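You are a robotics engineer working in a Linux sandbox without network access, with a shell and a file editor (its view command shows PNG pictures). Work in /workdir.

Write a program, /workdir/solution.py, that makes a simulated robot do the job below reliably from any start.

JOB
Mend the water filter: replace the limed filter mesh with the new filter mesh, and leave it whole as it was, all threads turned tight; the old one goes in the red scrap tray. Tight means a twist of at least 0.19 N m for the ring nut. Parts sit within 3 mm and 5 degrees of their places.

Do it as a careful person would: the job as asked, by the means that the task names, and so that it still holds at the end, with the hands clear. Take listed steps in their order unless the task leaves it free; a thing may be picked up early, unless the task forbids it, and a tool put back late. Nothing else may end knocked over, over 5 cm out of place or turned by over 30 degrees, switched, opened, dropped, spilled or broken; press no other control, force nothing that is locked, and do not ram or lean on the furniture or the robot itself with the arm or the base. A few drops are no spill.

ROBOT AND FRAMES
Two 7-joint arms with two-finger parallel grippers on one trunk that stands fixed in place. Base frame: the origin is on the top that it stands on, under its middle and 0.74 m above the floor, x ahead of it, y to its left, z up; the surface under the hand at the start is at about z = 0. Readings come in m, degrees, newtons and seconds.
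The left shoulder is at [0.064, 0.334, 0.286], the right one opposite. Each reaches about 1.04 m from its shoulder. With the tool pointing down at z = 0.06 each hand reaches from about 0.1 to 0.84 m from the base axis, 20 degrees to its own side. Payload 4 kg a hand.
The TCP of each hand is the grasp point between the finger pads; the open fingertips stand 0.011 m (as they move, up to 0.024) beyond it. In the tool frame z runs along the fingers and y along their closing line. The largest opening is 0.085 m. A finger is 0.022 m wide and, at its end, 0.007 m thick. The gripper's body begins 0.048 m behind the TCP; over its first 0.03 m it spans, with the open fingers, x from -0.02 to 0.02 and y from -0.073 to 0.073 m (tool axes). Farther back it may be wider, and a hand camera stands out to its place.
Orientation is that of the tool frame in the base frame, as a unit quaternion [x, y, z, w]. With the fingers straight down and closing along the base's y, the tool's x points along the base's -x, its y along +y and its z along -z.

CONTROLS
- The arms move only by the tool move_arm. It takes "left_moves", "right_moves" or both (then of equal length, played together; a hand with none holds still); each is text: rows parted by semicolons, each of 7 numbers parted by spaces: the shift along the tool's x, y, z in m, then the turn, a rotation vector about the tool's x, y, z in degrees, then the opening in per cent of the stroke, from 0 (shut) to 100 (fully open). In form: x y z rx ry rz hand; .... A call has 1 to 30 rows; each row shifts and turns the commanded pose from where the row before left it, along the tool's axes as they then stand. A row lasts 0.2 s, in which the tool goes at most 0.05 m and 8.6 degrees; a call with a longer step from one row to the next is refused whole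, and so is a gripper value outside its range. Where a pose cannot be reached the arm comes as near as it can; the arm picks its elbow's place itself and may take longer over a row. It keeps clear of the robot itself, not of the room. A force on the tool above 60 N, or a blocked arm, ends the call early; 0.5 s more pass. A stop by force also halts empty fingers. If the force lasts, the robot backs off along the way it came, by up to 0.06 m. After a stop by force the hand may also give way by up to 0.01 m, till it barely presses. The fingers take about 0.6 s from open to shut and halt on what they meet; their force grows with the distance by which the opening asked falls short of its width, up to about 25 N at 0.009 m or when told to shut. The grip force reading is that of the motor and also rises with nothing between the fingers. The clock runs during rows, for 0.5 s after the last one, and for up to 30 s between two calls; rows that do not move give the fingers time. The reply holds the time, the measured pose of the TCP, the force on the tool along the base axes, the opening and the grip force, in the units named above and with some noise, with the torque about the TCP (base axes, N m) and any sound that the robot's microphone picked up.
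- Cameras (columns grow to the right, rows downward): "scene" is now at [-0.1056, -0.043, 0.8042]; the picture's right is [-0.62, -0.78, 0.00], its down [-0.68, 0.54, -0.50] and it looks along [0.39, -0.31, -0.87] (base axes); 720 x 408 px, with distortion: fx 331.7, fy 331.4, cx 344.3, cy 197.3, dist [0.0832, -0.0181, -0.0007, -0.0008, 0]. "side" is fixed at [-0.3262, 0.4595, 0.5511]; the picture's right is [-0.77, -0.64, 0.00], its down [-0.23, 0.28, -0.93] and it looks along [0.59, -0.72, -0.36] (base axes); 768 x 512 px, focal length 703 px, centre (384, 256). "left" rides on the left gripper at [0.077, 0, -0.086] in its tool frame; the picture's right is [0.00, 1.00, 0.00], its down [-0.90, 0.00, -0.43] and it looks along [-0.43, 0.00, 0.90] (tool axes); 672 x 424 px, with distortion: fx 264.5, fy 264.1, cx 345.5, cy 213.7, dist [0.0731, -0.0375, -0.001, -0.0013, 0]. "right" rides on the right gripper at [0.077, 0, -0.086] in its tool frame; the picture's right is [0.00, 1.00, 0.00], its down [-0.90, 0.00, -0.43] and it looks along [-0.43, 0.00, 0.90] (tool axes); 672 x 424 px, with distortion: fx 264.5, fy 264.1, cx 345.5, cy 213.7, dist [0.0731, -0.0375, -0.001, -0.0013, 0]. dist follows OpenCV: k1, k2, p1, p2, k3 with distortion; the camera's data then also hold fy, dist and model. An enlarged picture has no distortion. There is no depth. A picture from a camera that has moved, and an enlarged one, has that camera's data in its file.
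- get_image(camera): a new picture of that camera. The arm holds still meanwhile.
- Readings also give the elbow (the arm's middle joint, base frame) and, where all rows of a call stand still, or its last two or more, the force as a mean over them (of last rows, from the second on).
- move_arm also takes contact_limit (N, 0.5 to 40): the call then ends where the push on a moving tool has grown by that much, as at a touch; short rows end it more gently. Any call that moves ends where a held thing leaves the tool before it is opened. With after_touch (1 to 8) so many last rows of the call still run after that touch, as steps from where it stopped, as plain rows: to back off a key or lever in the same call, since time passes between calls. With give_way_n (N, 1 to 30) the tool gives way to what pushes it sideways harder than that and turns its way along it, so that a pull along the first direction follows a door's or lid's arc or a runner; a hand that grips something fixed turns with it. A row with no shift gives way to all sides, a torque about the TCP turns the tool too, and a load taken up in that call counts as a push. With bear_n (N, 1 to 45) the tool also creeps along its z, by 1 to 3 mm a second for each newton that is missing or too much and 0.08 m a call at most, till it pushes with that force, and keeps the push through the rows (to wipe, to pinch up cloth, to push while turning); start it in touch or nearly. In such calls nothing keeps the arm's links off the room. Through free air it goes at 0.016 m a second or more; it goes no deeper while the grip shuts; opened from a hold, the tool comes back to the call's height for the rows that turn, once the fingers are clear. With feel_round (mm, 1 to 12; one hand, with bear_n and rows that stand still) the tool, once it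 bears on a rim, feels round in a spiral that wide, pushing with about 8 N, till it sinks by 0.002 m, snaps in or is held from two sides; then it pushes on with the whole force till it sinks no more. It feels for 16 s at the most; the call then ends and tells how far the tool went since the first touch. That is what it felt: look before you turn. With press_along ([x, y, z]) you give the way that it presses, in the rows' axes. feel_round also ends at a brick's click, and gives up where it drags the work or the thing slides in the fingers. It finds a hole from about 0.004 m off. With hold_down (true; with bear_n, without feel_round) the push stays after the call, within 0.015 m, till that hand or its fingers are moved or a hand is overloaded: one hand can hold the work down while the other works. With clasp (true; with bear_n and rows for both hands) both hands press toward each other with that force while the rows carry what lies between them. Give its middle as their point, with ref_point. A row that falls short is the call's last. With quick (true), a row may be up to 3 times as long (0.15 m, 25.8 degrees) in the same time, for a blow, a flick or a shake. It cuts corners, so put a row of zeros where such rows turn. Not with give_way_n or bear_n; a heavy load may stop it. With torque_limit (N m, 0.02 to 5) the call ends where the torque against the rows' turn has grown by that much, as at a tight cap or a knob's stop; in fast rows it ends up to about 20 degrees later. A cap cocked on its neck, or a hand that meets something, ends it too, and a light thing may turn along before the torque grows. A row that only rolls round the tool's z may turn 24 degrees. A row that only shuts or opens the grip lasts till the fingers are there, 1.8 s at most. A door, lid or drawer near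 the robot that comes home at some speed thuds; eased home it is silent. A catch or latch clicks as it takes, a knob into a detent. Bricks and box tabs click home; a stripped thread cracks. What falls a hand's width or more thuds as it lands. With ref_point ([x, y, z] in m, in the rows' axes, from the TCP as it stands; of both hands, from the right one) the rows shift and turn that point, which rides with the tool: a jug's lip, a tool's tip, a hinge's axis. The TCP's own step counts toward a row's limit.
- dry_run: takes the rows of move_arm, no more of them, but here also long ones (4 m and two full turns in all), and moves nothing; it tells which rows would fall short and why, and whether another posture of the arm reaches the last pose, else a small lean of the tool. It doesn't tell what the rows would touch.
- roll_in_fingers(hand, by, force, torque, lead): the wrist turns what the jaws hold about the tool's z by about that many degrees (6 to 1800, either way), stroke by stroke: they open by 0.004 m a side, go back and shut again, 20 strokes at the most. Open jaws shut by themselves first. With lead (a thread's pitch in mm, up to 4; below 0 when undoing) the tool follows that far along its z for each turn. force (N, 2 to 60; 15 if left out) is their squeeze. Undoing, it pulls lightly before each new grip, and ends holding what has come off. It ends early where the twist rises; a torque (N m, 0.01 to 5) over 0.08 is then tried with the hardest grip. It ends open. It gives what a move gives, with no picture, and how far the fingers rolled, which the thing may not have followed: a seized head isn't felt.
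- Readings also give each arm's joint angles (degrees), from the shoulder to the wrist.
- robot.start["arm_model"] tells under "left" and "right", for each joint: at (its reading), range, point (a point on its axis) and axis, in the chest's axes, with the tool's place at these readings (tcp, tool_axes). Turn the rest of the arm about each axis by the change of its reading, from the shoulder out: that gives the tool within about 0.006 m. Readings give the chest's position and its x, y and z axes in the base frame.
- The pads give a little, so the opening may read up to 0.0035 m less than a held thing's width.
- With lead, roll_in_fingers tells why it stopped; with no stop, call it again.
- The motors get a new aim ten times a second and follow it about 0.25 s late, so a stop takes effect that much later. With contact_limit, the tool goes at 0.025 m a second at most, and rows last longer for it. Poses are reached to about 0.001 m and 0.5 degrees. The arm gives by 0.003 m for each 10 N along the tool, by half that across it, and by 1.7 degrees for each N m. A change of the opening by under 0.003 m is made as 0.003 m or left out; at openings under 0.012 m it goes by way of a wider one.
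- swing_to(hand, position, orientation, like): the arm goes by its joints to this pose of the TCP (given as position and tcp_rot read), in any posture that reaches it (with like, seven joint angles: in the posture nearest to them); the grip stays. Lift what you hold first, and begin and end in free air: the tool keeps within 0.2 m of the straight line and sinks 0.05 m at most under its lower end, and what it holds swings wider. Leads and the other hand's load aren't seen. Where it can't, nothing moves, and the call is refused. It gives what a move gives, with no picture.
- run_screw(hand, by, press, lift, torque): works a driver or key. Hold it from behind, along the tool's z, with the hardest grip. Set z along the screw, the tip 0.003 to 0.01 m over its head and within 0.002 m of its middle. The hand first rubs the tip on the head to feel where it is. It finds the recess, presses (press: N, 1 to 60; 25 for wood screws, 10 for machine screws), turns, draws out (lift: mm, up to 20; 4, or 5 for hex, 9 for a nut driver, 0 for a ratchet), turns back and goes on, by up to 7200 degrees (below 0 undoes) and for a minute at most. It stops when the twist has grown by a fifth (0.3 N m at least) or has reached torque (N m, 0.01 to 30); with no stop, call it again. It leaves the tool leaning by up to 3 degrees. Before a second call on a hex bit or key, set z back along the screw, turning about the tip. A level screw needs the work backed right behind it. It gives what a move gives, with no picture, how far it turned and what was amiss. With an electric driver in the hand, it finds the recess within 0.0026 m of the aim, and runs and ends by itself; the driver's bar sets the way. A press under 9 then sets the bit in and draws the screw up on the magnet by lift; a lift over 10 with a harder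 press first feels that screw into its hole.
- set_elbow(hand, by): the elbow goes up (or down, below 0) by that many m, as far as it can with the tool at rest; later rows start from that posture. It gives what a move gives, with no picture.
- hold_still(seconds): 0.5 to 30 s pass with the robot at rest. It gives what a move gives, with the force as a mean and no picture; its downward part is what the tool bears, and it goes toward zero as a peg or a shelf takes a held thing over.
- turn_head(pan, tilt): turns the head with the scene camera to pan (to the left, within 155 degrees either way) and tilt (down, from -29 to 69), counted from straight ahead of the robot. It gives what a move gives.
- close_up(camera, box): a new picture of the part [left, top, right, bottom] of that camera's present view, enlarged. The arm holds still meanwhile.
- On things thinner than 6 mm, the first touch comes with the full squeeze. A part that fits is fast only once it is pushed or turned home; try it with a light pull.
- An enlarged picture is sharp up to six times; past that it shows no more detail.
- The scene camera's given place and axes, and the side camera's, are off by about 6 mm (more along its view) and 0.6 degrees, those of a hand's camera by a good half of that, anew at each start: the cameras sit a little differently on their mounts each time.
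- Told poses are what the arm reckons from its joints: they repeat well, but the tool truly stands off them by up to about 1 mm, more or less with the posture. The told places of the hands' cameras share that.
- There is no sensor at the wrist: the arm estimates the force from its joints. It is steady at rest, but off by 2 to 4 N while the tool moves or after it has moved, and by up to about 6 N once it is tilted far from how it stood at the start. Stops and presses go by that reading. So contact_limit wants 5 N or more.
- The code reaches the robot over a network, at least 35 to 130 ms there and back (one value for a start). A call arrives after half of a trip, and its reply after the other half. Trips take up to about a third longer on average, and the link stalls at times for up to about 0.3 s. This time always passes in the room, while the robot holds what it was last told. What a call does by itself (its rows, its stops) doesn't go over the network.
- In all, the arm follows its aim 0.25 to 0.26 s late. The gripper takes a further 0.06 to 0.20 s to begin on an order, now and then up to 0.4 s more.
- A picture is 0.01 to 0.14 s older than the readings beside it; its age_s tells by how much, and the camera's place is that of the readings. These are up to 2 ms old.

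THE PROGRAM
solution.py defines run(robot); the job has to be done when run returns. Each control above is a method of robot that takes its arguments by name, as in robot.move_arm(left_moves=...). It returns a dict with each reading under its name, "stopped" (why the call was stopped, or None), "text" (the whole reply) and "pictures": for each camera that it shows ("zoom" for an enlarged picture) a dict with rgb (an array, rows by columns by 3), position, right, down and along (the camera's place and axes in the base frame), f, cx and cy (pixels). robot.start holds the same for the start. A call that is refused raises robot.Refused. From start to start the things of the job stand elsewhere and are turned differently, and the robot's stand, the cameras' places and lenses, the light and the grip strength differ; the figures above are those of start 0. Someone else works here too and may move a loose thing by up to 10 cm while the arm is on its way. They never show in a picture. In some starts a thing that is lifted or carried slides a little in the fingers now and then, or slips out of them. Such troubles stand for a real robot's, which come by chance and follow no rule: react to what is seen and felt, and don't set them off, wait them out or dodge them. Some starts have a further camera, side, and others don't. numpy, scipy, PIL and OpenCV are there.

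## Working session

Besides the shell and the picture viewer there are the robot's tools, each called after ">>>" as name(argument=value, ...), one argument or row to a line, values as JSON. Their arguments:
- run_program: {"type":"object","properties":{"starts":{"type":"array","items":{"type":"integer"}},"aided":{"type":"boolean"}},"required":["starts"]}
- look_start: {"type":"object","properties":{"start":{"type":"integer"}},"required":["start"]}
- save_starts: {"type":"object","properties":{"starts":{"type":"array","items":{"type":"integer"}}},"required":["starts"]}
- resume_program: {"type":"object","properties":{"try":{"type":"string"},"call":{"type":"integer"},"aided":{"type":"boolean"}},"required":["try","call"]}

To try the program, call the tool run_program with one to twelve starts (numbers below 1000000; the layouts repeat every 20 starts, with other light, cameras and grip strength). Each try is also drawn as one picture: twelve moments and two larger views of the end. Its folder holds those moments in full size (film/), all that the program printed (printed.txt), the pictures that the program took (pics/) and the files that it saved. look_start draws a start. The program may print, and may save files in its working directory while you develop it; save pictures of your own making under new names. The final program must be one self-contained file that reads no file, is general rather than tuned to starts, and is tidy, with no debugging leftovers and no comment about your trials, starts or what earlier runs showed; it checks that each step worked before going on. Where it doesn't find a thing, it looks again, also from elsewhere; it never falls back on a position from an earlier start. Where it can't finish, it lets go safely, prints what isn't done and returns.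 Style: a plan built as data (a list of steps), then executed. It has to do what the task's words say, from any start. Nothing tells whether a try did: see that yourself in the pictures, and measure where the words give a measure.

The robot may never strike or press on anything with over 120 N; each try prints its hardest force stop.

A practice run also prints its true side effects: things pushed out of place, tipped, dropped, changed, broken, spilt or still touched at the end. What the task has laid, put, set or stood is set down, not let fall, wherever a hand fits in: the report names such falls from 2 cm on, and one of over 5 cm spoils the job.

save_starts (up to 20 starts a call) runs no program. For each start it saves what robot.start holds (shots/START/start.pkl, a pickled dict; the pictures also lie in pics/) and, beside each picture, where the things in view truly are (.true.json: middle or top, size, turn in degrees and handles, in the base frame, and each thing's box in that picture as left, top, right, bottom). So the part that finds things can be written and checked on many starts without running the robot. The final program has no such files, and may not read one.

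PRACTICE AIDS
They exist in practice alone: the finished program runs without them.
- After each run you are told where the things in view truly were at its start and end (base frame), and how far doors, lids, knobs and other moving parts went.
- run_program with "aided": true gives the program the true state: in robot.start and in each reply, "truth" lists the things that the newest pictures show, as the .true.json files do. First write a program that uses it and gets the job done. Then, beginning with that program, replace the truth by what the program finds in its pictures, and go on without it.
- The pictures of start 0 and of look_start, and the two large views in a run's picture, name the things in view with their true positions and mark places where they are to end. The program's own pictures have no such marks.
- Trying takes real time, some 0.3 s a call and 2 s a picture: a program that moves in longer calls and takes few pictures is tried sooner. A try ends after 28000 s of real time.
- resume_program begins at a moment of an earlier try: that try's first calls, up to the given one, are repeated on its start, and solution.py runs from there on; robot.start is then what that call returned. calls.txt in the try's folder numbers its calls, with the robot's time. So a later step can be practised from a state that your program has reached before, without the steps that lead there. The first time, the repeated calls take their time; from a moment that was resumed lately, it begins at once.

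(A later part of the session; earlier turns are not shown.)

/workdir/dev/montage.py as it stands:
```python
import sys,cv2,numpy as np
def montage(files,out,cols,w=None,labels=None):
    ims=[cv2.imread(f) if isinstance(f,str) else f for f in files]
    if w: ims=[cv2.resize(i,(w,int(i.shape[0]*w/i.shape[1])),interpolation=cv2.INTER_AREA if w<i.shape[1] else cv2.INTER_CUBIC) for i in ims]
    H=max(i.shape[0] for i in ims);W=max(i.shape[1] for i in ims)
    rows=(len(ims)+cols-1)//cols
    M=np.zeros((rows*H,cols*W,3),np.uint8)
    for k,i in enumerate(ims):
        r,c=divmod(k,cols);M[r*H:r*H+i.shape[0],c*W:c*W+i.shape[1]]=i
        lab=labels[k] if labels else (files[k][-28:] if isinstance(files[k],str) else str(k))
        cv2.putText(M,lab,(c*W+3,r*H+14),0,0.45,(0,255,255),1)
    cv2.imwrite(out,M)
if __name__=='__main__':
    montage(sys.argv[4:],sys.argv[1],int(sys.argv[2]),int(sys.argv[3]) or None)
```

View /workdir/view/a.png

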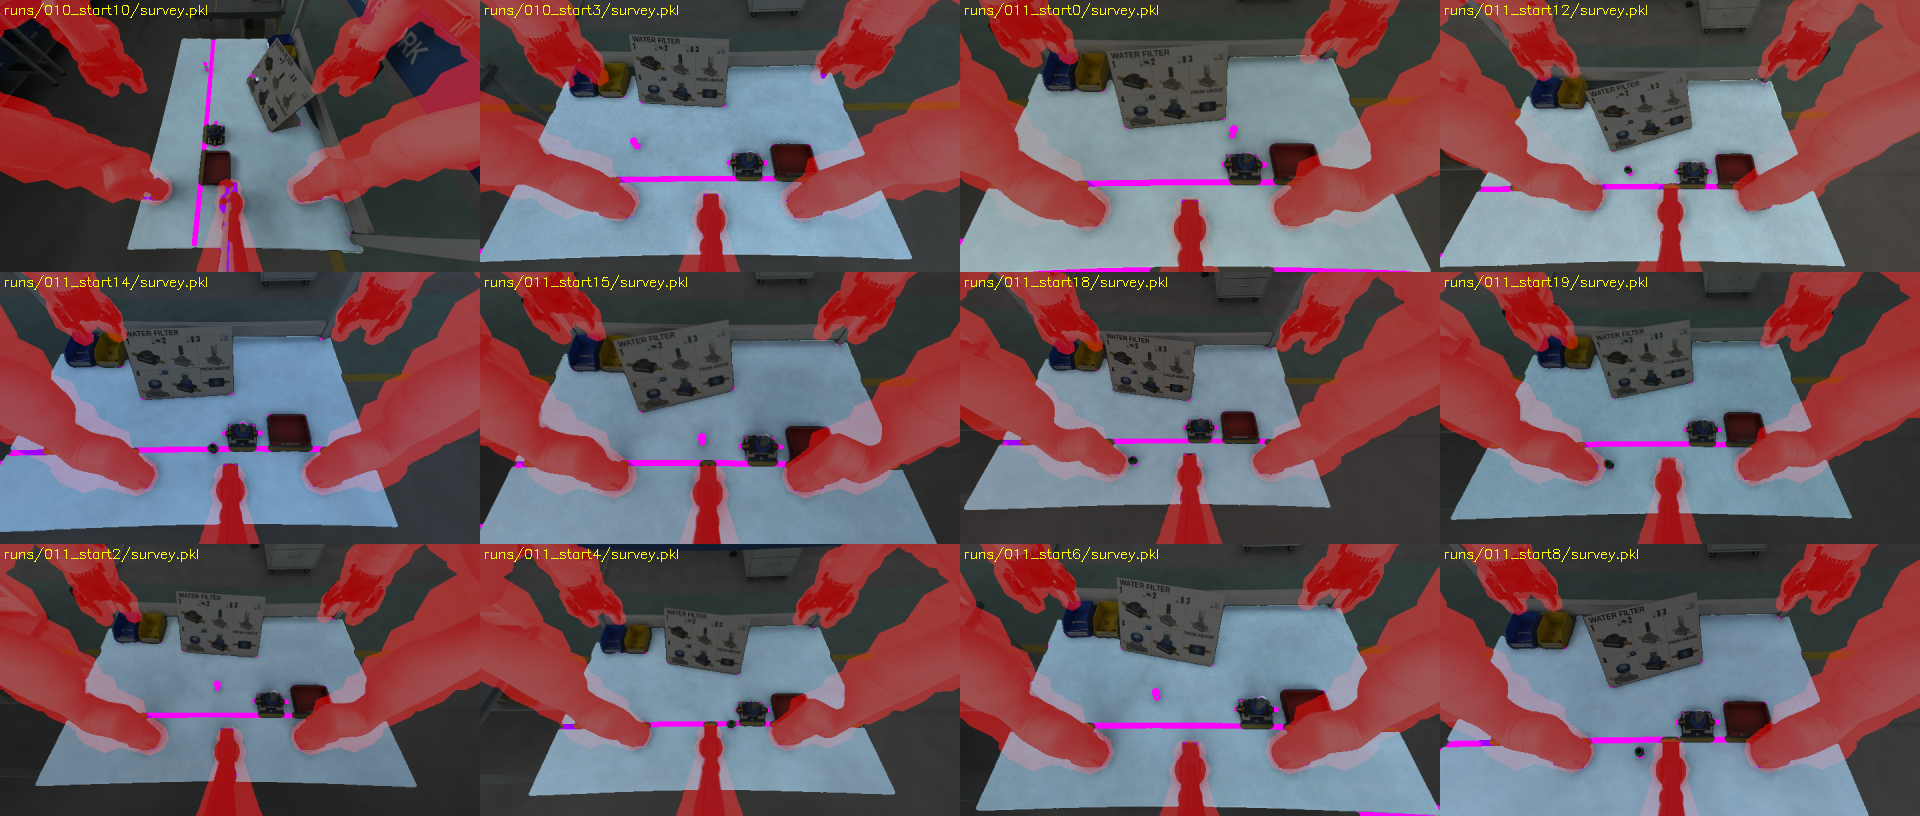

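```bash
cd /workdir && ls -la . src dev && cat src/10_head.py src/20_picture.py
```

```text
.:
total 52
drwxr-xr-x  9 agent agent  4096 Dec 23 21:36 .
drwxr-xr-x 22 root  root   4096 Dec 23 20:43 ..
drwxr-xr-x  2 agent agent  4096 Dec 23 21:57 dev
drwxr-xr-x  2 agent agent  4096 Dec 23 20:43 pics
drwxr-xr-x 22 agent agent  4096 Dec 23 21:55 runs
drwxr-xr-x 22 agent agent  4096 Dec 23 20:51 shots
-rw-r--r--  1 agent agent 13567 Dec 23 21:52 solution.py
drwxr-xr-x  2 agent agent  4096 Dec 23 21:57 src
drwxr-xr-x  3 agent agent  4096 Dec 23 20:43 start0
drwxr-xr-x  2 agent agent  4096 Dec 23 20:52 view

dev:
total 40
drwxr-xr-x 2 agent agent 4096 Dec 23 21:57 .
drwxr-xr-x 9 agent agent 4096 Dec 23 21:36 ..
-rw-r--r-- 1 agent agent 3556 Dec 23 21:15 base.py
-rw-r--r-- 1 agent agent  744 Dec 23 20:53 e1.py
-rw-r--r-- 1 agent agent  864 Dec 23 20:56 e2.py
-rw-r--r-- 1 agent agent 1066 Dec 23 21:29 e3.py
-rw-r--r-- 1 agent agent 1117 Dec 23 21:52 e4.py
-rw-r--r-- 1 agent agent  812 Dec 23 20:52 montage.py
-rw-r--r-- 1 agent agent 1296 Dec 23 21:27 overlay.py
-rw-r--r-- 1 agent agent 1438 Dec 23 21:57 t_scene.py

src:
total 32
drwxr-xr-x 2 agent agent 4096 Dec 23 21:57 .
drwxr-xr-x 9 agent agent 4096 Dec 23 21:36 ..
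-rw-r--r-- 1 agent agent 3323 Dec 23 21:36 10_head.py
-rw-r--r-- 1 agent agent 6524 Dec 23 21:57 20_picture.py
-rw-r--r-- 1 agent agent 9127 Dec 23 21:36 30_arm.py
"""Mend the water filter: ring nut, bowl and limed mesh come off; the new mesh, bowl and nut go on.

Lengths are in metres and angles in degrees, in the base frame. A hand's pose is
[x, y, z, heading, tilt]: the heading is the compass direction of the camera side of the hand,
and the tilt leans the fingers toward it, about their closing line.
"""
from dataclasses import dataclass

import cv2
import numpy as np
from scipy import ndimage, optimize
from scipy.spatial.transform import Rotation

UP = np.array([0.0, 0.0, 1.0])
STROKE = 0.085


class Trouble(Exception):
    """A step cannot be finished."""


class Lost(Exception):
    """A part is not in the fingers, or not where it should be: look for it and take it anew."""


# ---------------------------------------------------------------------------- the parts

@dataclass(frozen=True)
class Part:
    name: str
    colour: str
    height: float
    radius: float       # at its widest
    width: float        # where the fingers take it
    grip: float         # height of the grasp point above its foot
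    seat: float         # height of its foot when it is put on the filter head
    over: float         # height of what it must be lifted over there


NUT = Part("ring nut", "blue", 0.017, 0.029, 0.058, 0.0245, 0.0495, 0.112)
BOWL = Part("filter bowl", "clear", 0.066, 0.0225, 0.036, 0.046, 0.046, 0.097)
OLD_MESH = Part("limed filter mesh", "beige", 0.054, 0.0125, 0.025, 0.045, 0.043, 0.055)
NEW_MESH = Part("new filter mesh", "green", 0.054, 0.0125, 0.025, 0.045, 0.043, 0.055)

NUT_TIGHT_Z = 0.043     # foot of the ring nut when it is screwed home
NUT_PITCH_MM = 3.0
NUT_TORQUE = 0.4        # N m, well above the 0.19 asked for
HEAD_RADIUS, HEAD_HEIGHT = 0.08, 0.04
TRAY_SIZE, TRAY_RIM, TRAY_FLOOR = (0.15, 0.12), 0.035, 0.004


@dataclass
class Place:
    """Where a part is: the middle of its foot, and the direction from there to its top."""
    foot: np.ndarray
    axis: np.ndarray

    def at(self, height):
        return self.foot + height * self.axis


def standing(xy, z=0.0):
    return Place(np.array([xy[0], xy[1], z], float), UP)


# ---------------------------------------------------------------------------- geometry

def unit(v):
    return v / np.linalg.norm(v, axis=-1, keepdims=True)


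def wrap(angle):
    return (angle + 180.0) % 360.0 - 180.0


def level(heading):
    """The level unit vector of a compass direction."""
    a = np.radians(heading)
    return np.stack([np.cos(a), np.sin(a), np.zeros_like(a)], -1)


def bearing(v):
    return np.degrees(np.arctan2(v[..., 1], v[..., 0]))


def axes_of(pose):
    """The tool's x, y and z, as the columns of a matrix, for one pose or many."""
    ahead, tilt = level(pose[..., 3]), np.radians(pose[..., 4:5])
    x = np.cos(tilt) * ahead + np.sin(tilt) * UP
    z = np.sin(tilt) * ahead - np.cos(tilt) * UP
    return np.stack([x, np.cross(z, x), z], -1)


def shifted(pose, by):
    return pose + np.concatenate([by, np.zeros(np.shape(by)[:-1] + (2,))], -1)


def drawn_back(pose, by):
    """The pose moved back along the fingers."""
    return shifted(pose, -by * axes_of(pose)[..., 2])


def string_of_balls(start, end, count):
    steps = np.linspace(0.0, 1.0, count)[:, None]
    return np.asarray(start)[..., None, :] * (1 - steps) + np.asarray(end)[..., None, :] * steps


# ---------------------------------------------------------------------------- pictures

class Picture:
    """A picture with its camera; mount is the camera's error: shift and turn, in its own axes."""

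    def __init__(self, data, mount=np.zeros(6)):
        self.data = data
        self.rgb = np.asarray(data["rgb"], np.float32)
        self.size = np.array(self.rgb.shape[1::-1])
        self.focal = np.array([data["f"], data.get("fy", data["f"])])
        self.centre = np.array([data["cx"], data["cy"]])
        self.dist = np.array(data.get("dist", np.zeros(5)), float)
        self.remount(mount)

    def remount(self, mount):
        told = np.column_stack([self.data["right"], self.data["down"], self.data["along"]])
        self.origin = self.data["position"] + told @ mount[:3]
        self.axes = told @ Rotation.from_rotvec(mount[3:]).as_matrix()

    def project(self, points):
        local = (points - self.origin) @ self.axes
        flat = local[..., :2] / np.maximum(local[..., 2:], 1e-3)
        x, y = flat[..., 0], flat[..., 1]
        k1, k2, p1, p2, _ = self.dist
        r2 = np.minimum(x * x + y * y, 2.5)
        gain = 1 + r2 * (k1 + k2 * r2)
        bent = np.stack([x * gain + 2 * p1 * x * y + p2 * (r2 + 2 * x * x),
                         y * gain + 2 * p2 * x * y + p1 * (r2 + 2 * y * y)], -1)
        return self.centre - 0.5 + self.focal * bent

    def on_level(self, pixels, z):
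        """The points at height z that these pixels show."""
        flat = (np.reshape(pixels, (-1, 1, 2)) + 0.5 - self.centre) / self.focal
        flat = cv2.undistortPoints(flat.astype(np.float64), np.eye(3), self.dist)[:, 0]
        rays = np.column_stack([flat, np.ones(len(flat))]) @ self.axes.T
        points = self.origin + rays * ((z - self.origin[2]) / np.minimum(rays[:, 2:], -1e-3))
        return points.reshape(np.shape(pixels)[:-1] + (3,))

    def pixel_size(self, point):
        """How many metres a pixel spans at this point."""
        return float((point - self.origin) @ self.axes[:, 2] / self.focal[0])

    def shows(self, pixels):
        return np.all((pixels >= 1) & (pixels <= self.size - 2), axis=-1)

    def cover(self, balls, margin=0.0):
        """A mask of the pixels that these balls hide."""
        mask = np.zeros(self.rgb.shape[:2], np.uint8)
        shell = unit(np.array([(x, y, z) for x in (-1, 0, 1) for y in (-1, 0, 1) for z in (-1, 0, 1) if x or y or z], float))
        for ball in balls:
            if (ball[:3] - self.origin) @ self.axes[:, 2] > ball[3] + margin + 0.01:
                pixels = self.project(ball[:3] + (1.05 * ball[3] + margin) * shell)
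                cv2.fillConvexPoly(mask, cv2.convexHull(np.clip(pixels, -5000, 5000).round().astype(np.int32)), 1)
        return mask > 0

    def logs(self, blur):
        """The logarithms of red, green and blue: in them, light and colour cast are plain offsets."""
        return np.log(cv2.GaussianBlur(self.rgb, (0, 0), blur) + 10.0)


def sample(image, pixels):
    """The values of an image, of one channel or several, at pixels between its own."""
    flat = np.clip(pixels.reshape(-1, 2), -10, 10000).astype(np.float32)
    rows = np.vstack([flat, np.zeros((-len(flat) % 1024, 2), np.float32)]).reshape(-1, 1024, 2)
    values = cv2.remap(image.astype(np.float32, copy=False), rows, None, cv2.INTER_LINEAR, borderMode=cv2.BORDER_REPLICATE)
    return values.reshape((-1,) + image.shape[2:])[:len(flat)].reshape(pixels.shape[:-1] + image.shape[2:])


def hue(logs, colour):
    """How strongly each pixel has the colour; the bench is near 0 and the colour itself near 1."""
    red, green, blue = np.moveaxis(logs, -1, 0)
    return {"blue": lambda: (blue - 0.5 * (red + green) - 0.25) / 0.6,
            "green": lambda: (green - np.maximum(red, blue) + 0.12) / 0.65,
            "red": lambda: (red - np.maximum(green, blue) + 0.2) / 0.9,
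            "beige": lambda: (np.minimum(red, green + 0.2) - blue + 0.3) / 0.75}[colour]()


def disc(radius):
    return cv2.getStructuringElement(cv2.MORPH_ELLIPSE, (2 * int(radius) + 1,) * 2)


class BenchView:
    """A picture of the whole bench, sorted into bare bench, the robot, and things."""

    def __init__(self, picture, robot_balls):
        self.picture = picture
        self.robot = picture.cover(robot_balls, 0.012)
        logs = picture.logs(1.0)
        probes = picture.project(np.array([(x, y, 0.0) for x in np.linspace(0.0, 0.45, 19) for y in np.linspace(-0.3, 0.3, 25)]))
        probes = probes[picture.shows(probes)]
        bench = np.median(sample(logs, probes), axis=0)
        self.logs = picture.logs(0.7) - bench + np.log([125.0, 155.0, 175.0])
        shade = (logs - bench).mean(axis=-1)
        tint = np.linalg.norm(logs - bench - shade[..., None], axis=-1)
        self.plain = (tint < 0.085) & (shade > -0.55) & (shade < 0.35)
        # Painted lines and small parts do not break the bench up.
        cell = picture.pixel_size(np.array([0.2, 0.0, 0.0]))
        solid = cv2.morphologyEx(self.plain.astype(np.uint8), cv2.MORPH_OPEN, disc(0.008 / cell))
        labels, _ = ndimage.label(cv2.morphologyEx(solid, cv2.MORPH_CLOSE, disc(0.018 / cell)))
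        hits = np.bincount(labels[probes[:, 1].astype(int), probes[:, 0].astype(int)])
        hits[0] = 0
        self.bare = np.isin(labels, np.flatnonzero(hits > 0.05 * len(probes)))
        self.plain &= self.bare

    def patches(self, colour, z, areas, reach):
        """The points at height z of patches of a colour that have bench round them, the likeliest first."""
        labels, count = ndimage.label(cv2.morphologyEx((hue(self.logs, colour) > 0.5).astype(np.uint8), cv2.MORPH_CLOSE, disc(2)))
        found = []
        for label in range(1, count + 1):
            pixels = np.argwhere(labels == label)[:, ::-1].astype(float)
            points = self.picture.on_level(pixels, z)
            middle = np.median(points, axis=0)
            area = len(pixels) * self.picture.pixel_size(middle) ** 2
            if not areas[0] < area < areas[1] or np.linalg.norm(middle[:2]) > 1.3:
                continue
            ring = self.picture.project(middle + reach * level(np.arange(0.0, 360.0, 10.0)))
            open_view = self.picture.shows(ring) & (sample(self.robot, ring) < 0.5)
            share = sample(self.bare, ring)[open_view].sum() / max(open_view.sum(), 6)
            if share > 0.4:
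                found.append((share * np.sqrt(area), points))
        return [points for _, points in sorted(found, key=lambda item: -item[0])]
```

```bash
cd /workdir && cat src/30_arm.py dev/e4.py dev/t_scene.py
```

```text
# ---------------------------------------------------------------------------- the robot's body

# Balls (x, y, z, radius) that cover a hand with its cameras and wrist, in the tool frame.
HAND_BALLS = np.array([
    (0, 0.048, -0.045, 0.026), (0, -0.048, -0.045, 0.026), (0, 0.035, -0.075, 0.03),
    (0, -0.035, -0.075, 0.03), (0, 0, -0.09, 0.04), (0.078, 0, -0.095, 0.03),
    (-0.05, 0, -0.085, 0.028), (0, 0, -0.135, 0.043), (0.055, 0.025, -0.15, 0.026),
    (0.055, -0.025, -0.15, 0.026), (0, 0, -0.19, 0.043), (0, 0, -0.25, 0.05), (0, 0, -0.31, 0.058)])
# The mast of the head, with its foot, in the base frame.
MAST_BALLS = np.vstack([
    string_of_balls((0, 0, 0.1, 0.026), (-0.2, 0, 0.78, 0.026), 18),
    [(0, 0, 0.03, 0.052), (0.043, 0.012, 0.095, 0.026), (0.043, -0.012, 0.095, 0.026), (-0.06, 0, 0.095, 0.045)]])


def ball_gaps(first, second):
    """The least gap between two sets of balls, for each of many poses."""
    apart = np.linalg.norm(first[..., :, None, :3] - second[..., None, :, :3], axis=-1)
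    return (apart - first[..., :, None, 3] - second[..., None, :, 3]).min(axis=(-1, -2))


def with_radius(points, radius):
    return np.concatenate([points, np.broadcast_to(np.asarray(radius)[..., None], points.shape[:-1] + (1,))], -1)


class Link:
    """The line to the robot; it keeps the newest readings."""

    def __init__(self, robot):
        self.robot = robot
        self.readings = robot.start

    def call(self, control, **arguments):
        reply = getattr(self.robot, control)(**arguments)
        if "left_position" in reply:
            self.readings = reply
        return reply


class Arm:
    """One arm: its reach, its readings and its moves."""

    def __init__(self, link, side):
        self.link, self.side = link, side
        start = link.robot.start
        model = start["arm_model"][side]
        points = np.array(model["point"]) + start["chest position"]
        self.shoulder = np.array([*points[0, :2], points[1, 2]])
        self.upper_arm = np.linalg.norm(points[3] - points[1])
        self.forearm = np.linalg.norm(points[5] - points[3])
        self.hand_length = np.linalg.norm(np.array(model["tcp"]) - model["point"][5])
        self.roll_sign = -np.sign(np.dot(model["axis"][6], model["tool_axes"][2]))
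        self.outward = np.sign(self.shoulder[1])
        self.column = np.vstack([with_radius(string_of_balls(self.shoulder * (1, 1, 0), self.shoulder, 8), 0.05),
                                 [(*self.shoulder, 0.07)]])
        self.opening = self.width
        self.take_bearings()

    # readings

    def reading(self, name):
        return np.array(self.link.readings[f"{self.side}_{name}"])

    @property
    def position(self):
        return self.reading("position")

    @property
    def axes(self):
        return Rotation.from_quat(self.reading("tcp_rot")).as_matrix()

    @property
    def width(self):
        return float(self.reading("gripper_width"))

    @property
    def pose(self):
        """The pose that the hand was sent to."""
        heading = bearing(self.aim_axes[:, 1]) + 90.0
        z = self.aim_axes[:, 2]
        return np.array([*self.aim, heading, np.degrees(np.arctan2(z @ level(heading), -z[2]))])

    def take_bearings(self):
        """Count further rows from where the tool is now."""
        self.aim, self.aim_axes = self.position, self.axes

    def azimuth(self, point):
        return bearing(point[..., :3] - self.shoulder)

    def twist(self):
        """How far the hand is turned from facing away from the shoulder, as the wrist has wound it."""
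        pose = self.pose
        wound = self.roll_sign * self.reading("joint angles")[6]
        return wound + wrap(pose[3] - self.azimuth(pose) - wound)

    # the model

    def posture(self, poses):
        """Elbow, wrist and a reach margin (negative out of reach) for poses, with the elbow up."""
        axes = axes_of(poses)
        wrist = poses[..., :3] - self.hand_length * axes[..., 2]
        span = np.linalg.norm(wrist - self.shoulder, axis=-1, keepdims=True)
        along = (wrist - self.shoulder) / span
        hinge = unit(np.cross(UP, along))
        near = (self.upper_arm ** 2 - self.forearm ** 2 + span ** 2) / (2 * span)
        rise = np.sqrt(np.maximum(self.upper_arm ** 2 - near ** 2, 0.0))
        elbow = self.shoulder + near * along + rise * np.cross(along, hinge)
        forearm = unit(wrist - elbow)
        wrist_hinge = np.cross(forearm, axes[..., 2])
        bend = np.degrees(np.arctan2(np.sum(wrist_hinge * hinge, -1), np.sum(forearm * axes[..., 2], -1)))
        fold = np.degrees(np.arccos(np.clip(np.sum(forearm * axes[..., 2], -1), -1, 1)))
        roll = np.degrees(np.arccos(np.clip(-np.sum(unit(wrist_hinge) * axes[..., 1], -1), -1, 1)))
        span = span[..., 0]
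        slack = 0.002 * np.minimum(np.minimum(bend - 5.0, 115.0 - fold), 160.0 - roll)
        reach = np.minimum(span - 0.25, self.upper_arm + self.forearm - 0.008 - span)
        return elbow, wrist, np.minimum(reach, slack)

    def hand_balls(self, poses, opening):
        """Balls that cover the hand and its fingers at these poses."""
        y = opening / 2 + 0.006
        balls = np.vstack([HAND_BALLS, [(0, side * y, z, 0.014) for side in (-1, 1) for z in (0.009, -0.012)]])
        return with_radius(poses[..., None, :3] + np.einsum("...ij,kj->...ki", axes_of(poses), balls[:, :3]), balls[:, 3])

    def link_balls(self, elbow, wrist):
        shoulder = np.broadcast_to(self.shoulder, elbow.shape)
        return (with_radius(string_of_balls(shoulder, elbow, 7)[..., 1:, :], 0.052),
                with_radius(string_of_balls(elbow, wrist, 6), 0.048))

    def body(self):
        """Balls that cover the whole arm as it stands."""
        links = self.link_balls(self.reading("elbow"), self.position - self.hand_length * self.axes[:, 2])
        return np.vstack([self.column, *links, self.hand_balls(self.pose, self.width)])

    # moves

    def rows(self, poses):
        """The rows that lead from the present aim through these poses."""
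        rows, point, axes = [], self.aim, self.aim_axes
        for pose in poses:
            turn = Rotation.from_matrix(axes.T @ axes_of(pose)).as_rotvec(degrees=True)
            rows.append([*(axes.T @ (pose[:3] - point)), *turn])
            point, axes = pose[:3], axes_of(pose)
        return rows

    def moves(self, rows):
        percent = np.clip(100.0 * self.opening / STROKE, 0.0, 100.0)
        text = "; ".join(" ".join(f"{value:.6f}" for value in [*row, percent]) for row in rows)
        return {f"{self.side}_moves": text}

    def in_reach(self, poses):
        """Whether the robot itself finds that it can pass through these poses."""
        picked = np.unique(np.linspace(0, len(poses) - 1, min(len(poses), 30)).round().astype(int))
        return "fall short" not in self.link.call("dry_run", **self.moves(self.rows(poses[picked])))["text"]

    def follow(self, poses, **limits):
        """Pass through the poses, a row for each; tell whether the last one was reached."""
        for piece in np.array_split(poses, -(-len(poses) // 30)):
            reply = self.link.call("move_arm", **self.moves(self.rows(piece)), **limits)
            miss = self.position - piece[-1, :3]
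            if reply["stopped"] or np.linalg.norm(miss) > 0.012:
                self.take_bearings()
                return False
            self.aim, self.aim_axes = piece[-1, :3], axes_of(piece[-1])
        # The aim is only known from the readings after a stop, so let them correct it bit by bit.
        self.aim = self.aim + 0.25 * miss
        skew = Rotation.from_matrix(self.aim_axes.T @ self.axes).as_rotvec()
        self.aim_axes = self.aim_axes @ Rotation.from_rotvec(0.25 * skew).as_matrix()
        return np.linalg.norm(miss) < 0.004

    def line(self, goal, step):
        start = self.pose
        change = goal - start
        change[3] = wrap(change[3])
        count = int(max(np.linalg.norm(change[:3]) / step, np.linalg.norm(change[3:]) / 6.0)) + 1
        return start + change * np.minimum(np.arange(1, count + 2) / count, 1.0)[:, None]

    def move(self, goal, step=0.015):
        """Go straight to a pose nearby."""
        return self.follow(self.line(goal, step))

    def feel(self, goal, step=0.004, force=6.0):
        """Go straight toward a pose, but stop at a touch; tell whether the way was free."""
        return self.follow(self.line(goal, step), contact_limit=force)

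    def fingers(self, opening):
        self.opening = opening
        self.link.call("move_arm", **self.moves([[0.0] * 6] * 2))

    def work(self, control, **arguments):
        """A control in which the arm finds its own way."""
        reply = self.link.call(control, **arguments)
        self.take_bearings()
        return reply

    def lift_elbow(self):
        """Bring the elbow back up where turning the wrist has swung it aside."""
        elbow, _, _ = self.posture(self.pose)
        if np.linalg.norm(elbow - self.reading("elbow")) > 0.06:
            self.work("set_elbow", hand=self.side, by=float(elbow[2] - self.reading("elbow")[2] + 0.01))

def run(robot):
    link=Link(robot);arms=[Arm(link,s) for s in('right','left')]
    for a in arms:
        p=a.pose
        r0=np.linalg.norm((p[:3]-a.shoulder)[:2]);s=np.array([r0,a.azimuth(p),p[2],a.twist(),0])
        keys=[s,np.array([r0-.02,s[1],.36,s[3],0]),np.array([.38,s[1],.36,s[3]*.6,0]),np.array([.36,10*a.outward,.36,0,0])]
        P=[]
        for k0,k1 in zip(keys,keys[1:]):
            n=int(max(abs(k1[0]-k0[0])/.03,abs(k1[2]-k0[2])/.03,abs(k1[1]-k0[1])/4,abs(k1[3]-k0[3]+k1[1]-k0[1])/7))+1
            for t in np.arange(1,n+1)/n:
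                k=k0+(k1-k0)*t
                P.append([*(a.shoulder[:2]+k[0]*level(k[1])[:2]),k[2],k[1]+k[3],0])
        P=np.array(P+P[-1:])
        print(' reach',a.in_reach(P),a.follow(P),a.reading('joint angles'))
        a.lift_elbow()
    link.call('turn_head',pan=0,tilt=60)
    o=link.call('get_image',camera='scene')
    import pickle
    pickle.dump(dict(pic=o['pictures']['scene'],readings={k:v for k,v in link.readings.items() if k!='pictures'},start={k:v for k,v in robot.start.items() if k!='pictures'},truth=o.get('truth')),open('survey.pkl','wb'))
import sys,glob,pickle,json
exec(open('src/10_head.py').read()+open('src/20_picture.py').read()+open('src/30_arm.py').read())
sys.path.insert(0,'dev');from montage import montage
np.set_printoptions(precision=3,suppress=True)
class R: pass
items=[]
for f in sorted(glob.glob('runs/*/survey.pkl')):
    d=pickle.load(open(f,'rb'));items.append((f,d['pic'],d['start'],d['readings'],d['truth']))
if len(sys.argv)>1:
  items=[]
  for f in sorted(glob.glob('shots/*/start.pkl')):
    d=pickle.load(open(f,'rb'));items.append((f,d['pictures']['scene'],d,d,json.load(open(f[:-9]+'pics/000_scene.true.json'))['things']))
ims=[];labs=[]
for f,pic,start,rd,tr in items:
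    r=R();r.start=start;link=Link(r);link.readings=rd
    arms=[Arm(link,s) for s in('left','right')]
    P=Picture(pic);v=BenchView(P,np.vstack([a.body() for a in arms]+[MAST_BALLS]))
    T={t['name']:np.array(t.get('centre',t.get('top'))) for t in tr}
    out=[]
    for col,z,ar,re,n in(('blue',.055,(6e-4,5e-3),.1,'ring nut'),('green',.04,(8e-5,1.8e-3),.045,'new filter mesh'),('red',.02,(3e-3,4e-2),.125,'scrap tray')):
        ps=v.patches(col,z,ar,re)
        out.append((len(ps),None if not ps or n not in T else ((ps[0].mean(0)-T[n])[:2]*1e3).round().astype(int).tolist()))
    print(f,out)
    im=pic['rgb'][:,:,::-1].copy();im[~v.bare]//=3;im[v.bare&~v.plain]=(255,0,255);im[v.robot,2]=160;ims.append(im);labs.append(f)
montage(ims[:24],'view/a.png',4,480,labs[:24])
```

```bash
cd /workdir && ls runs runs/007_start1/pics runs/008_start1/pics | head -120; cat dev/base.py dev/overlay.py; cat shots/1/pics/000_scene.true.json | head -c 3000
```

```text
runs:
002_start1
003_start1
004_start1
005_start1
006_start1
007_start1
008_start1
009_start1
010_start10
010_start3
011_start0
011_start12
011_start14
011_start15
011_start18
011_start19
011_start2
011_start4
011_start6
011_start8

runs/007_start1/pics:
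029_left.json
029_left.png
034_left.json
034_left.png
037_side.json
037_side.png
038_zoom.json
038_zoom.png
039_left.json
039_left.png
043_left.json
043_left.png
044_zoom.json
044_zoom.png
045_side.json
045_side.png
046_zoom.json
046_zoom.png
050_left.json
050_left.png
052_left.json
052_left.png
054_side.json
054_side.png
055_zoom.json
055_zoom.png
056_left.json
056_left.png
060_left.json
060_left.png
061_zoom.json
061_zoom.png
063_side.json
063_side.png
064_zoom.json
064_zoom.png
065_left.json
065_left.png
069_left.json
069_left.png
070_zoom.json
070_zoom.png
072_left.json
072_left.png
073_zoom.json
073_zoom.png
076_left.json
076_left.png
083_left.json
083_left.png
084_zoom.json
084_zoom.png
085_side.json
085_side.png
086_zoom.json
086_zoom.png
087_side.json
087_side.png
088_zoom.json
088_zoom.png

runs/008_start1/pics:
089_zoom.json
089_zoom.png
099_left.json
099_left.png
100_zoom.json
100_zoom.png
101_side.json
101_side.png
102_zoom.json
102_zoom.png
109_left.json
109_left.png
110_zoom.json
110_zoom.png
130_left.json
130_left.png
131_zoom.json
131_zoom.png
139_left.json
139_left.png
140_zoom.json
140_zoom.png
142_left.json
142_left.png
143_zoom.json
143_zoom.png
163_left.json
163_left.png
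164_zoom.json
164_zoom.png
171_left.json
171_left.png
173_zoom.json
173_zoom.png
176_side.json
import numpy as np, cv2, time
from scipy.spatial.transform import Rotation as Rot
np.set_printoptions(precision=4,suppress=True,linewidth=200)
def down(yaw):
    # tool pointing down; yaw 0 = start orientation
    return Rot.from_euler('z',yaw,degrees=True)*Rot.from_quat([0,1,0,0])
class Bot:
    verbose=False;quiet=False
    def __init__(s,robot):
        s.r=robot; s.last=robot.start; s.grip={h:100. for h in('left','right')}
        for h in s.grip: s.grip[h]=min(100,s.last[h+'_gripper_width']/0.085*100)
    def call(s,name,**k):
        o=getattr(s.r,name)(**k)
        if 'left_position' in o: s.last=o
        return o
    def pos(s,h): return np.array(s.last[h+'_position'])
    def rot(s,h): return Rot.from_quat(s.last[h+'_tcp_rot'])
    def rows(s,h,p,R=None,step=0.04,ang=8,grip=None,p0=None,R0=None):
        p0=s.pos(h) if p0 is None else p0;R0=s.rot(h) if R0 is None else R0
        R=R0 if R is None else R
        if grip is not None: s.grip[h]=grip
        rv=(R0.inv()*R).as_rotvec(degrees=True)
        n=max(1,int(np.ceil(max(np.linalg.norm(p-p0)/step,np.linalg.norm(rv)/ang))))
        out=[]
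        for i in range(n):
            Ri=R0*Rot.from_rotvec(rv*i/n,degrees=True)
            out.append([*Ri.inv().apply((p-p0)/n),*(rv/n),s.grip[h]])
        return out
    def text(s,rows): return '; '.join(' '.join(f'{v:.5f}' for v in r) for r in rows)
    def play(s,h,rows,**k):
        for i in range(0,len(rows),30):
            o=s.call('move_arm',**{h+'_moves':s.text(rows[i:i+30])},**k)
            if o['stopped']: print('STOP',o['stopped'][:90]);break
        return o
    def go(s,h,p,R=None,step=0.04,ang=8,grip=None,**k):
        p=np.array(p,float)
        o=s.play(h,s.rows(h,p,R,step,ang,grip),**k)
        if not s.quiet or k or o['stopped']: s.show(h,'go')
        return o
    def setgrip(s,h,g):
        s.grip[h]=g
        o=s.play(h,[[0,0,0,0,0,0,g]]); s.show(h,'grip %s'%g); return o
    def show(s,h,tag=''):
        o=s.last
        print(f"t={o['t']:.1f} {h} {tag} -> p",s.pos(h),'rpy',(down(0).inv()*s.rot(h)).as_rotvec(degrees=True).round(1),'F',o[h+'_wrist_force'],'Mz',o[h+'_moment'][2],'w',o[h+'_gripper_width'],*(['j',o[h+'_joint angles']] if s.verbose else []))
def extra(o):
    return [l for l in o['text'].split('\n') if not l.startswith(('left_','right_','chest','head pan','t:','left joints','right joints','stopped in row'))]
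def truth(o):
    t=o.get('truth')
    if t is None: return {}
    if isinstance(t,dict): t=t.get('things',t)
    return {x['name']:x for x in t}
def project(pic,P):
    d=np.array(P,float)-pic['position']
    z=d@pic['along'];x=d@pic['right']/z;y=d@pic['down']/z
    k=pic.get('dist')
    if k is not None:
        r2=x*x+y*y;g=1+k[0]*r2+k[1]*r2*r2
        x,y=x*g+2*k[2]*x*y+k[3]*(r2+2*x*x),y*g+k[2]*(r2+2*y*y)+2*k[3]*x*y
    return np.stack([pic['cx']+pic['f']*x,pic['cy']+pic.get('fy',pic['f'])*y],-1)
def zoom(b,cam,P,half,pic=None):
    if pic is None: pic=b.call('get_image',camera=cam)['pictures'][cam]
    u=project(pic,P);H,W=pic['rgb'].shape[:2]
    hw=half*W/H
    l=int(np.clip(u[0]-hw,0,W-2*hw));t=int(np.clip(u[1]-half,0,H-2*half))
    return b.call('close_up',camera=cam,box=[l,t,int(l+2*hw),int(t+2*half)])['pictures']['zoom']
def tr(o,*names):
    T=truth(o)
    for n in names or ('ring nut','filter bowl','limed filter mesh','new filter mesh','filter head'):
        if n in T: print('   ',n,T[n]['centre'],T[n]['yaw'],T[n]['tilt'])
def settle(b,h,p,R):
    for i in range(3):
        if np.linalg.norm(b.pos(h)-p)<0.0003: break
        b.go(h,p,R)
import sys,pickle,numpy as np,cv2
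sys.path.insert(0,'dev')
from base import *
from montage import montage
HAND=[(0,.03,0,.02),(0,-.03,0,.02),(0,.045,-.05,.03),(0,-.045,-.05,.03),(0,0,-.085,.042),(.078,0,-.095,.032),(-.05,0,-.085,.028),(0,0,-.135,.045),(.055,.025,-.15,.028),(.055,-.025,-.15,.028),(0,0,-.19,.045),(0,0,-.25,.05),(0,0,-.31,.06)]
ims=[]
for s in (8,14,2,7,16,19):
    d=pickle.load(open(f'shots/{s}/start.pkl','rb'));pic=d['pictures']['side'];im=pic['rgb'][:,:,::-1].copy()
    def ball(P,r,c):
        u=project(pic,P);z=(np.array(P)-pic['position'])@pic['along']
        if z>0.05: cv2.circle(im,tuple(int(v) for v in u),int(r*pic['f']/z),c,1)
    for h in('left','right'):
        R=Rot.from_quat(d[h+'_tcp_rot']);p=np.array(d[h+'_position'])
        for x,y,z,r in HAND: ball(p+R.apply([x,y,z]),r,(0,255,0))
        pts=np.array(d['arm_model'][h]['point'])+d['chest position']
        for a,b_ in((np.r_[pts[0,:2],0],pts[1]),(pts[1],pts[3]),(pts[3],pts[5])):
            for t in np.linspace(0,1,6): ball(a+(b_-a)*t,.055,(0,0,255))
    for t in np.linspace(0,1,12): ball(np.array([0,0,.12])*(1-t)+t*np.array([-.15,0,.78]),.03,(255,0,255))
    for P,r in(((0,0,.03),.05),((.04,0,.09),.03),((-.06,0,.09),.04)): ball(P,r,(255,255,0))
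    ims.append(im)
montage(ims,'view/a.png',2)
{"time_s": 0.0, "things": [{"name": "new filter mesh", "centre": [0.243, 0.177, 0.027], "size": [0.025, 0.025, 0.054], "yaw": -146.0, "tilt": 0, "foot_top_z": [0.0, 0.054], "box": [283, 175, 295, 189]}, {"name": "filter bowl", "centre": [0.215, -0.1, 0.079], "size": [0.045, 0.045, 0.066], "yaw": -90.0, "tilt": 0, "foot_top_z": [0.046, 0.112], "box": [374, 175, 388, 193]}, {"name": "ring nut", "centre": [0.215, -0.1, 0.052], "size": [0.058, 0.058, 0.017], "yaw": -90.0, "tilt": 0, "foot_top_z": [0.043, 0.06], "box": [370, 180, 390, 199]}, {"name": "limed filter mesh", "centre": [0.215, -0.1, 0.07], "size": [0.025, 0.025, 0.054], "yaw": -90.0, "tilt": 0, "foot_top_z": [0.043, 0.097], "box": [375, 179, 386, 194]}, {"name": "red scrap tray", "top": [0.23, -0.29, 0.004], "size": [0.14, 0.11], "yaw": -90.0}, {"name": "leaflet", "centre": [0.576, 0.14, 0.133], "size": [0.42, 0.193, 0.265], "yaw": -108.0, "tilt": 0, "foot_top_z": [0.0, 0.265], "box": [232, -1, 377, 139]}, {"name": "filter head", "centre": [0.215, -0.1, 0.032], "size": [0.16, 0.056, 0.047], "yaw": -90.0, "tilt": 0, "foot_top_z": [0.008, 0.055], "box": [352, 183, 405, 203]}, {"name": "scrap tray", "centre": [0.23, -0.29, 0.018], "size": [0.15, 0.12, 0.035], "yaw": -90.0, "tilt": 0, "foot_top_z": [0.0, 0.035], "box": [412, 169, 471, 210]}]}
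```

View /workdir/start0/pics/000_scene.png

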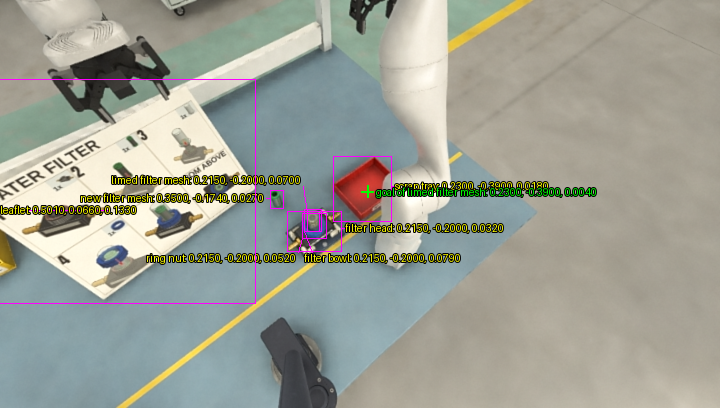

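```bash
cd /workdir && python3 dev/montage.py view/a.png 3 640 runs/007_start1/pics/{029_left,034_left,039_left,043_left,044_zoom,050_left,056_left,060_left,061_zoom}.png && python3 dev/montage.py view/b.png 3 640 runs/007_start1/pics/{070_zoom,073_zoom,076_left,083_left,084_zoom}.png runs/008_start1/pics/{100_zoom,110_zoom,131_zoom,140_zoom,143_zoom,164_zoom,173_zoom}.png
```

```text
(no output)
```

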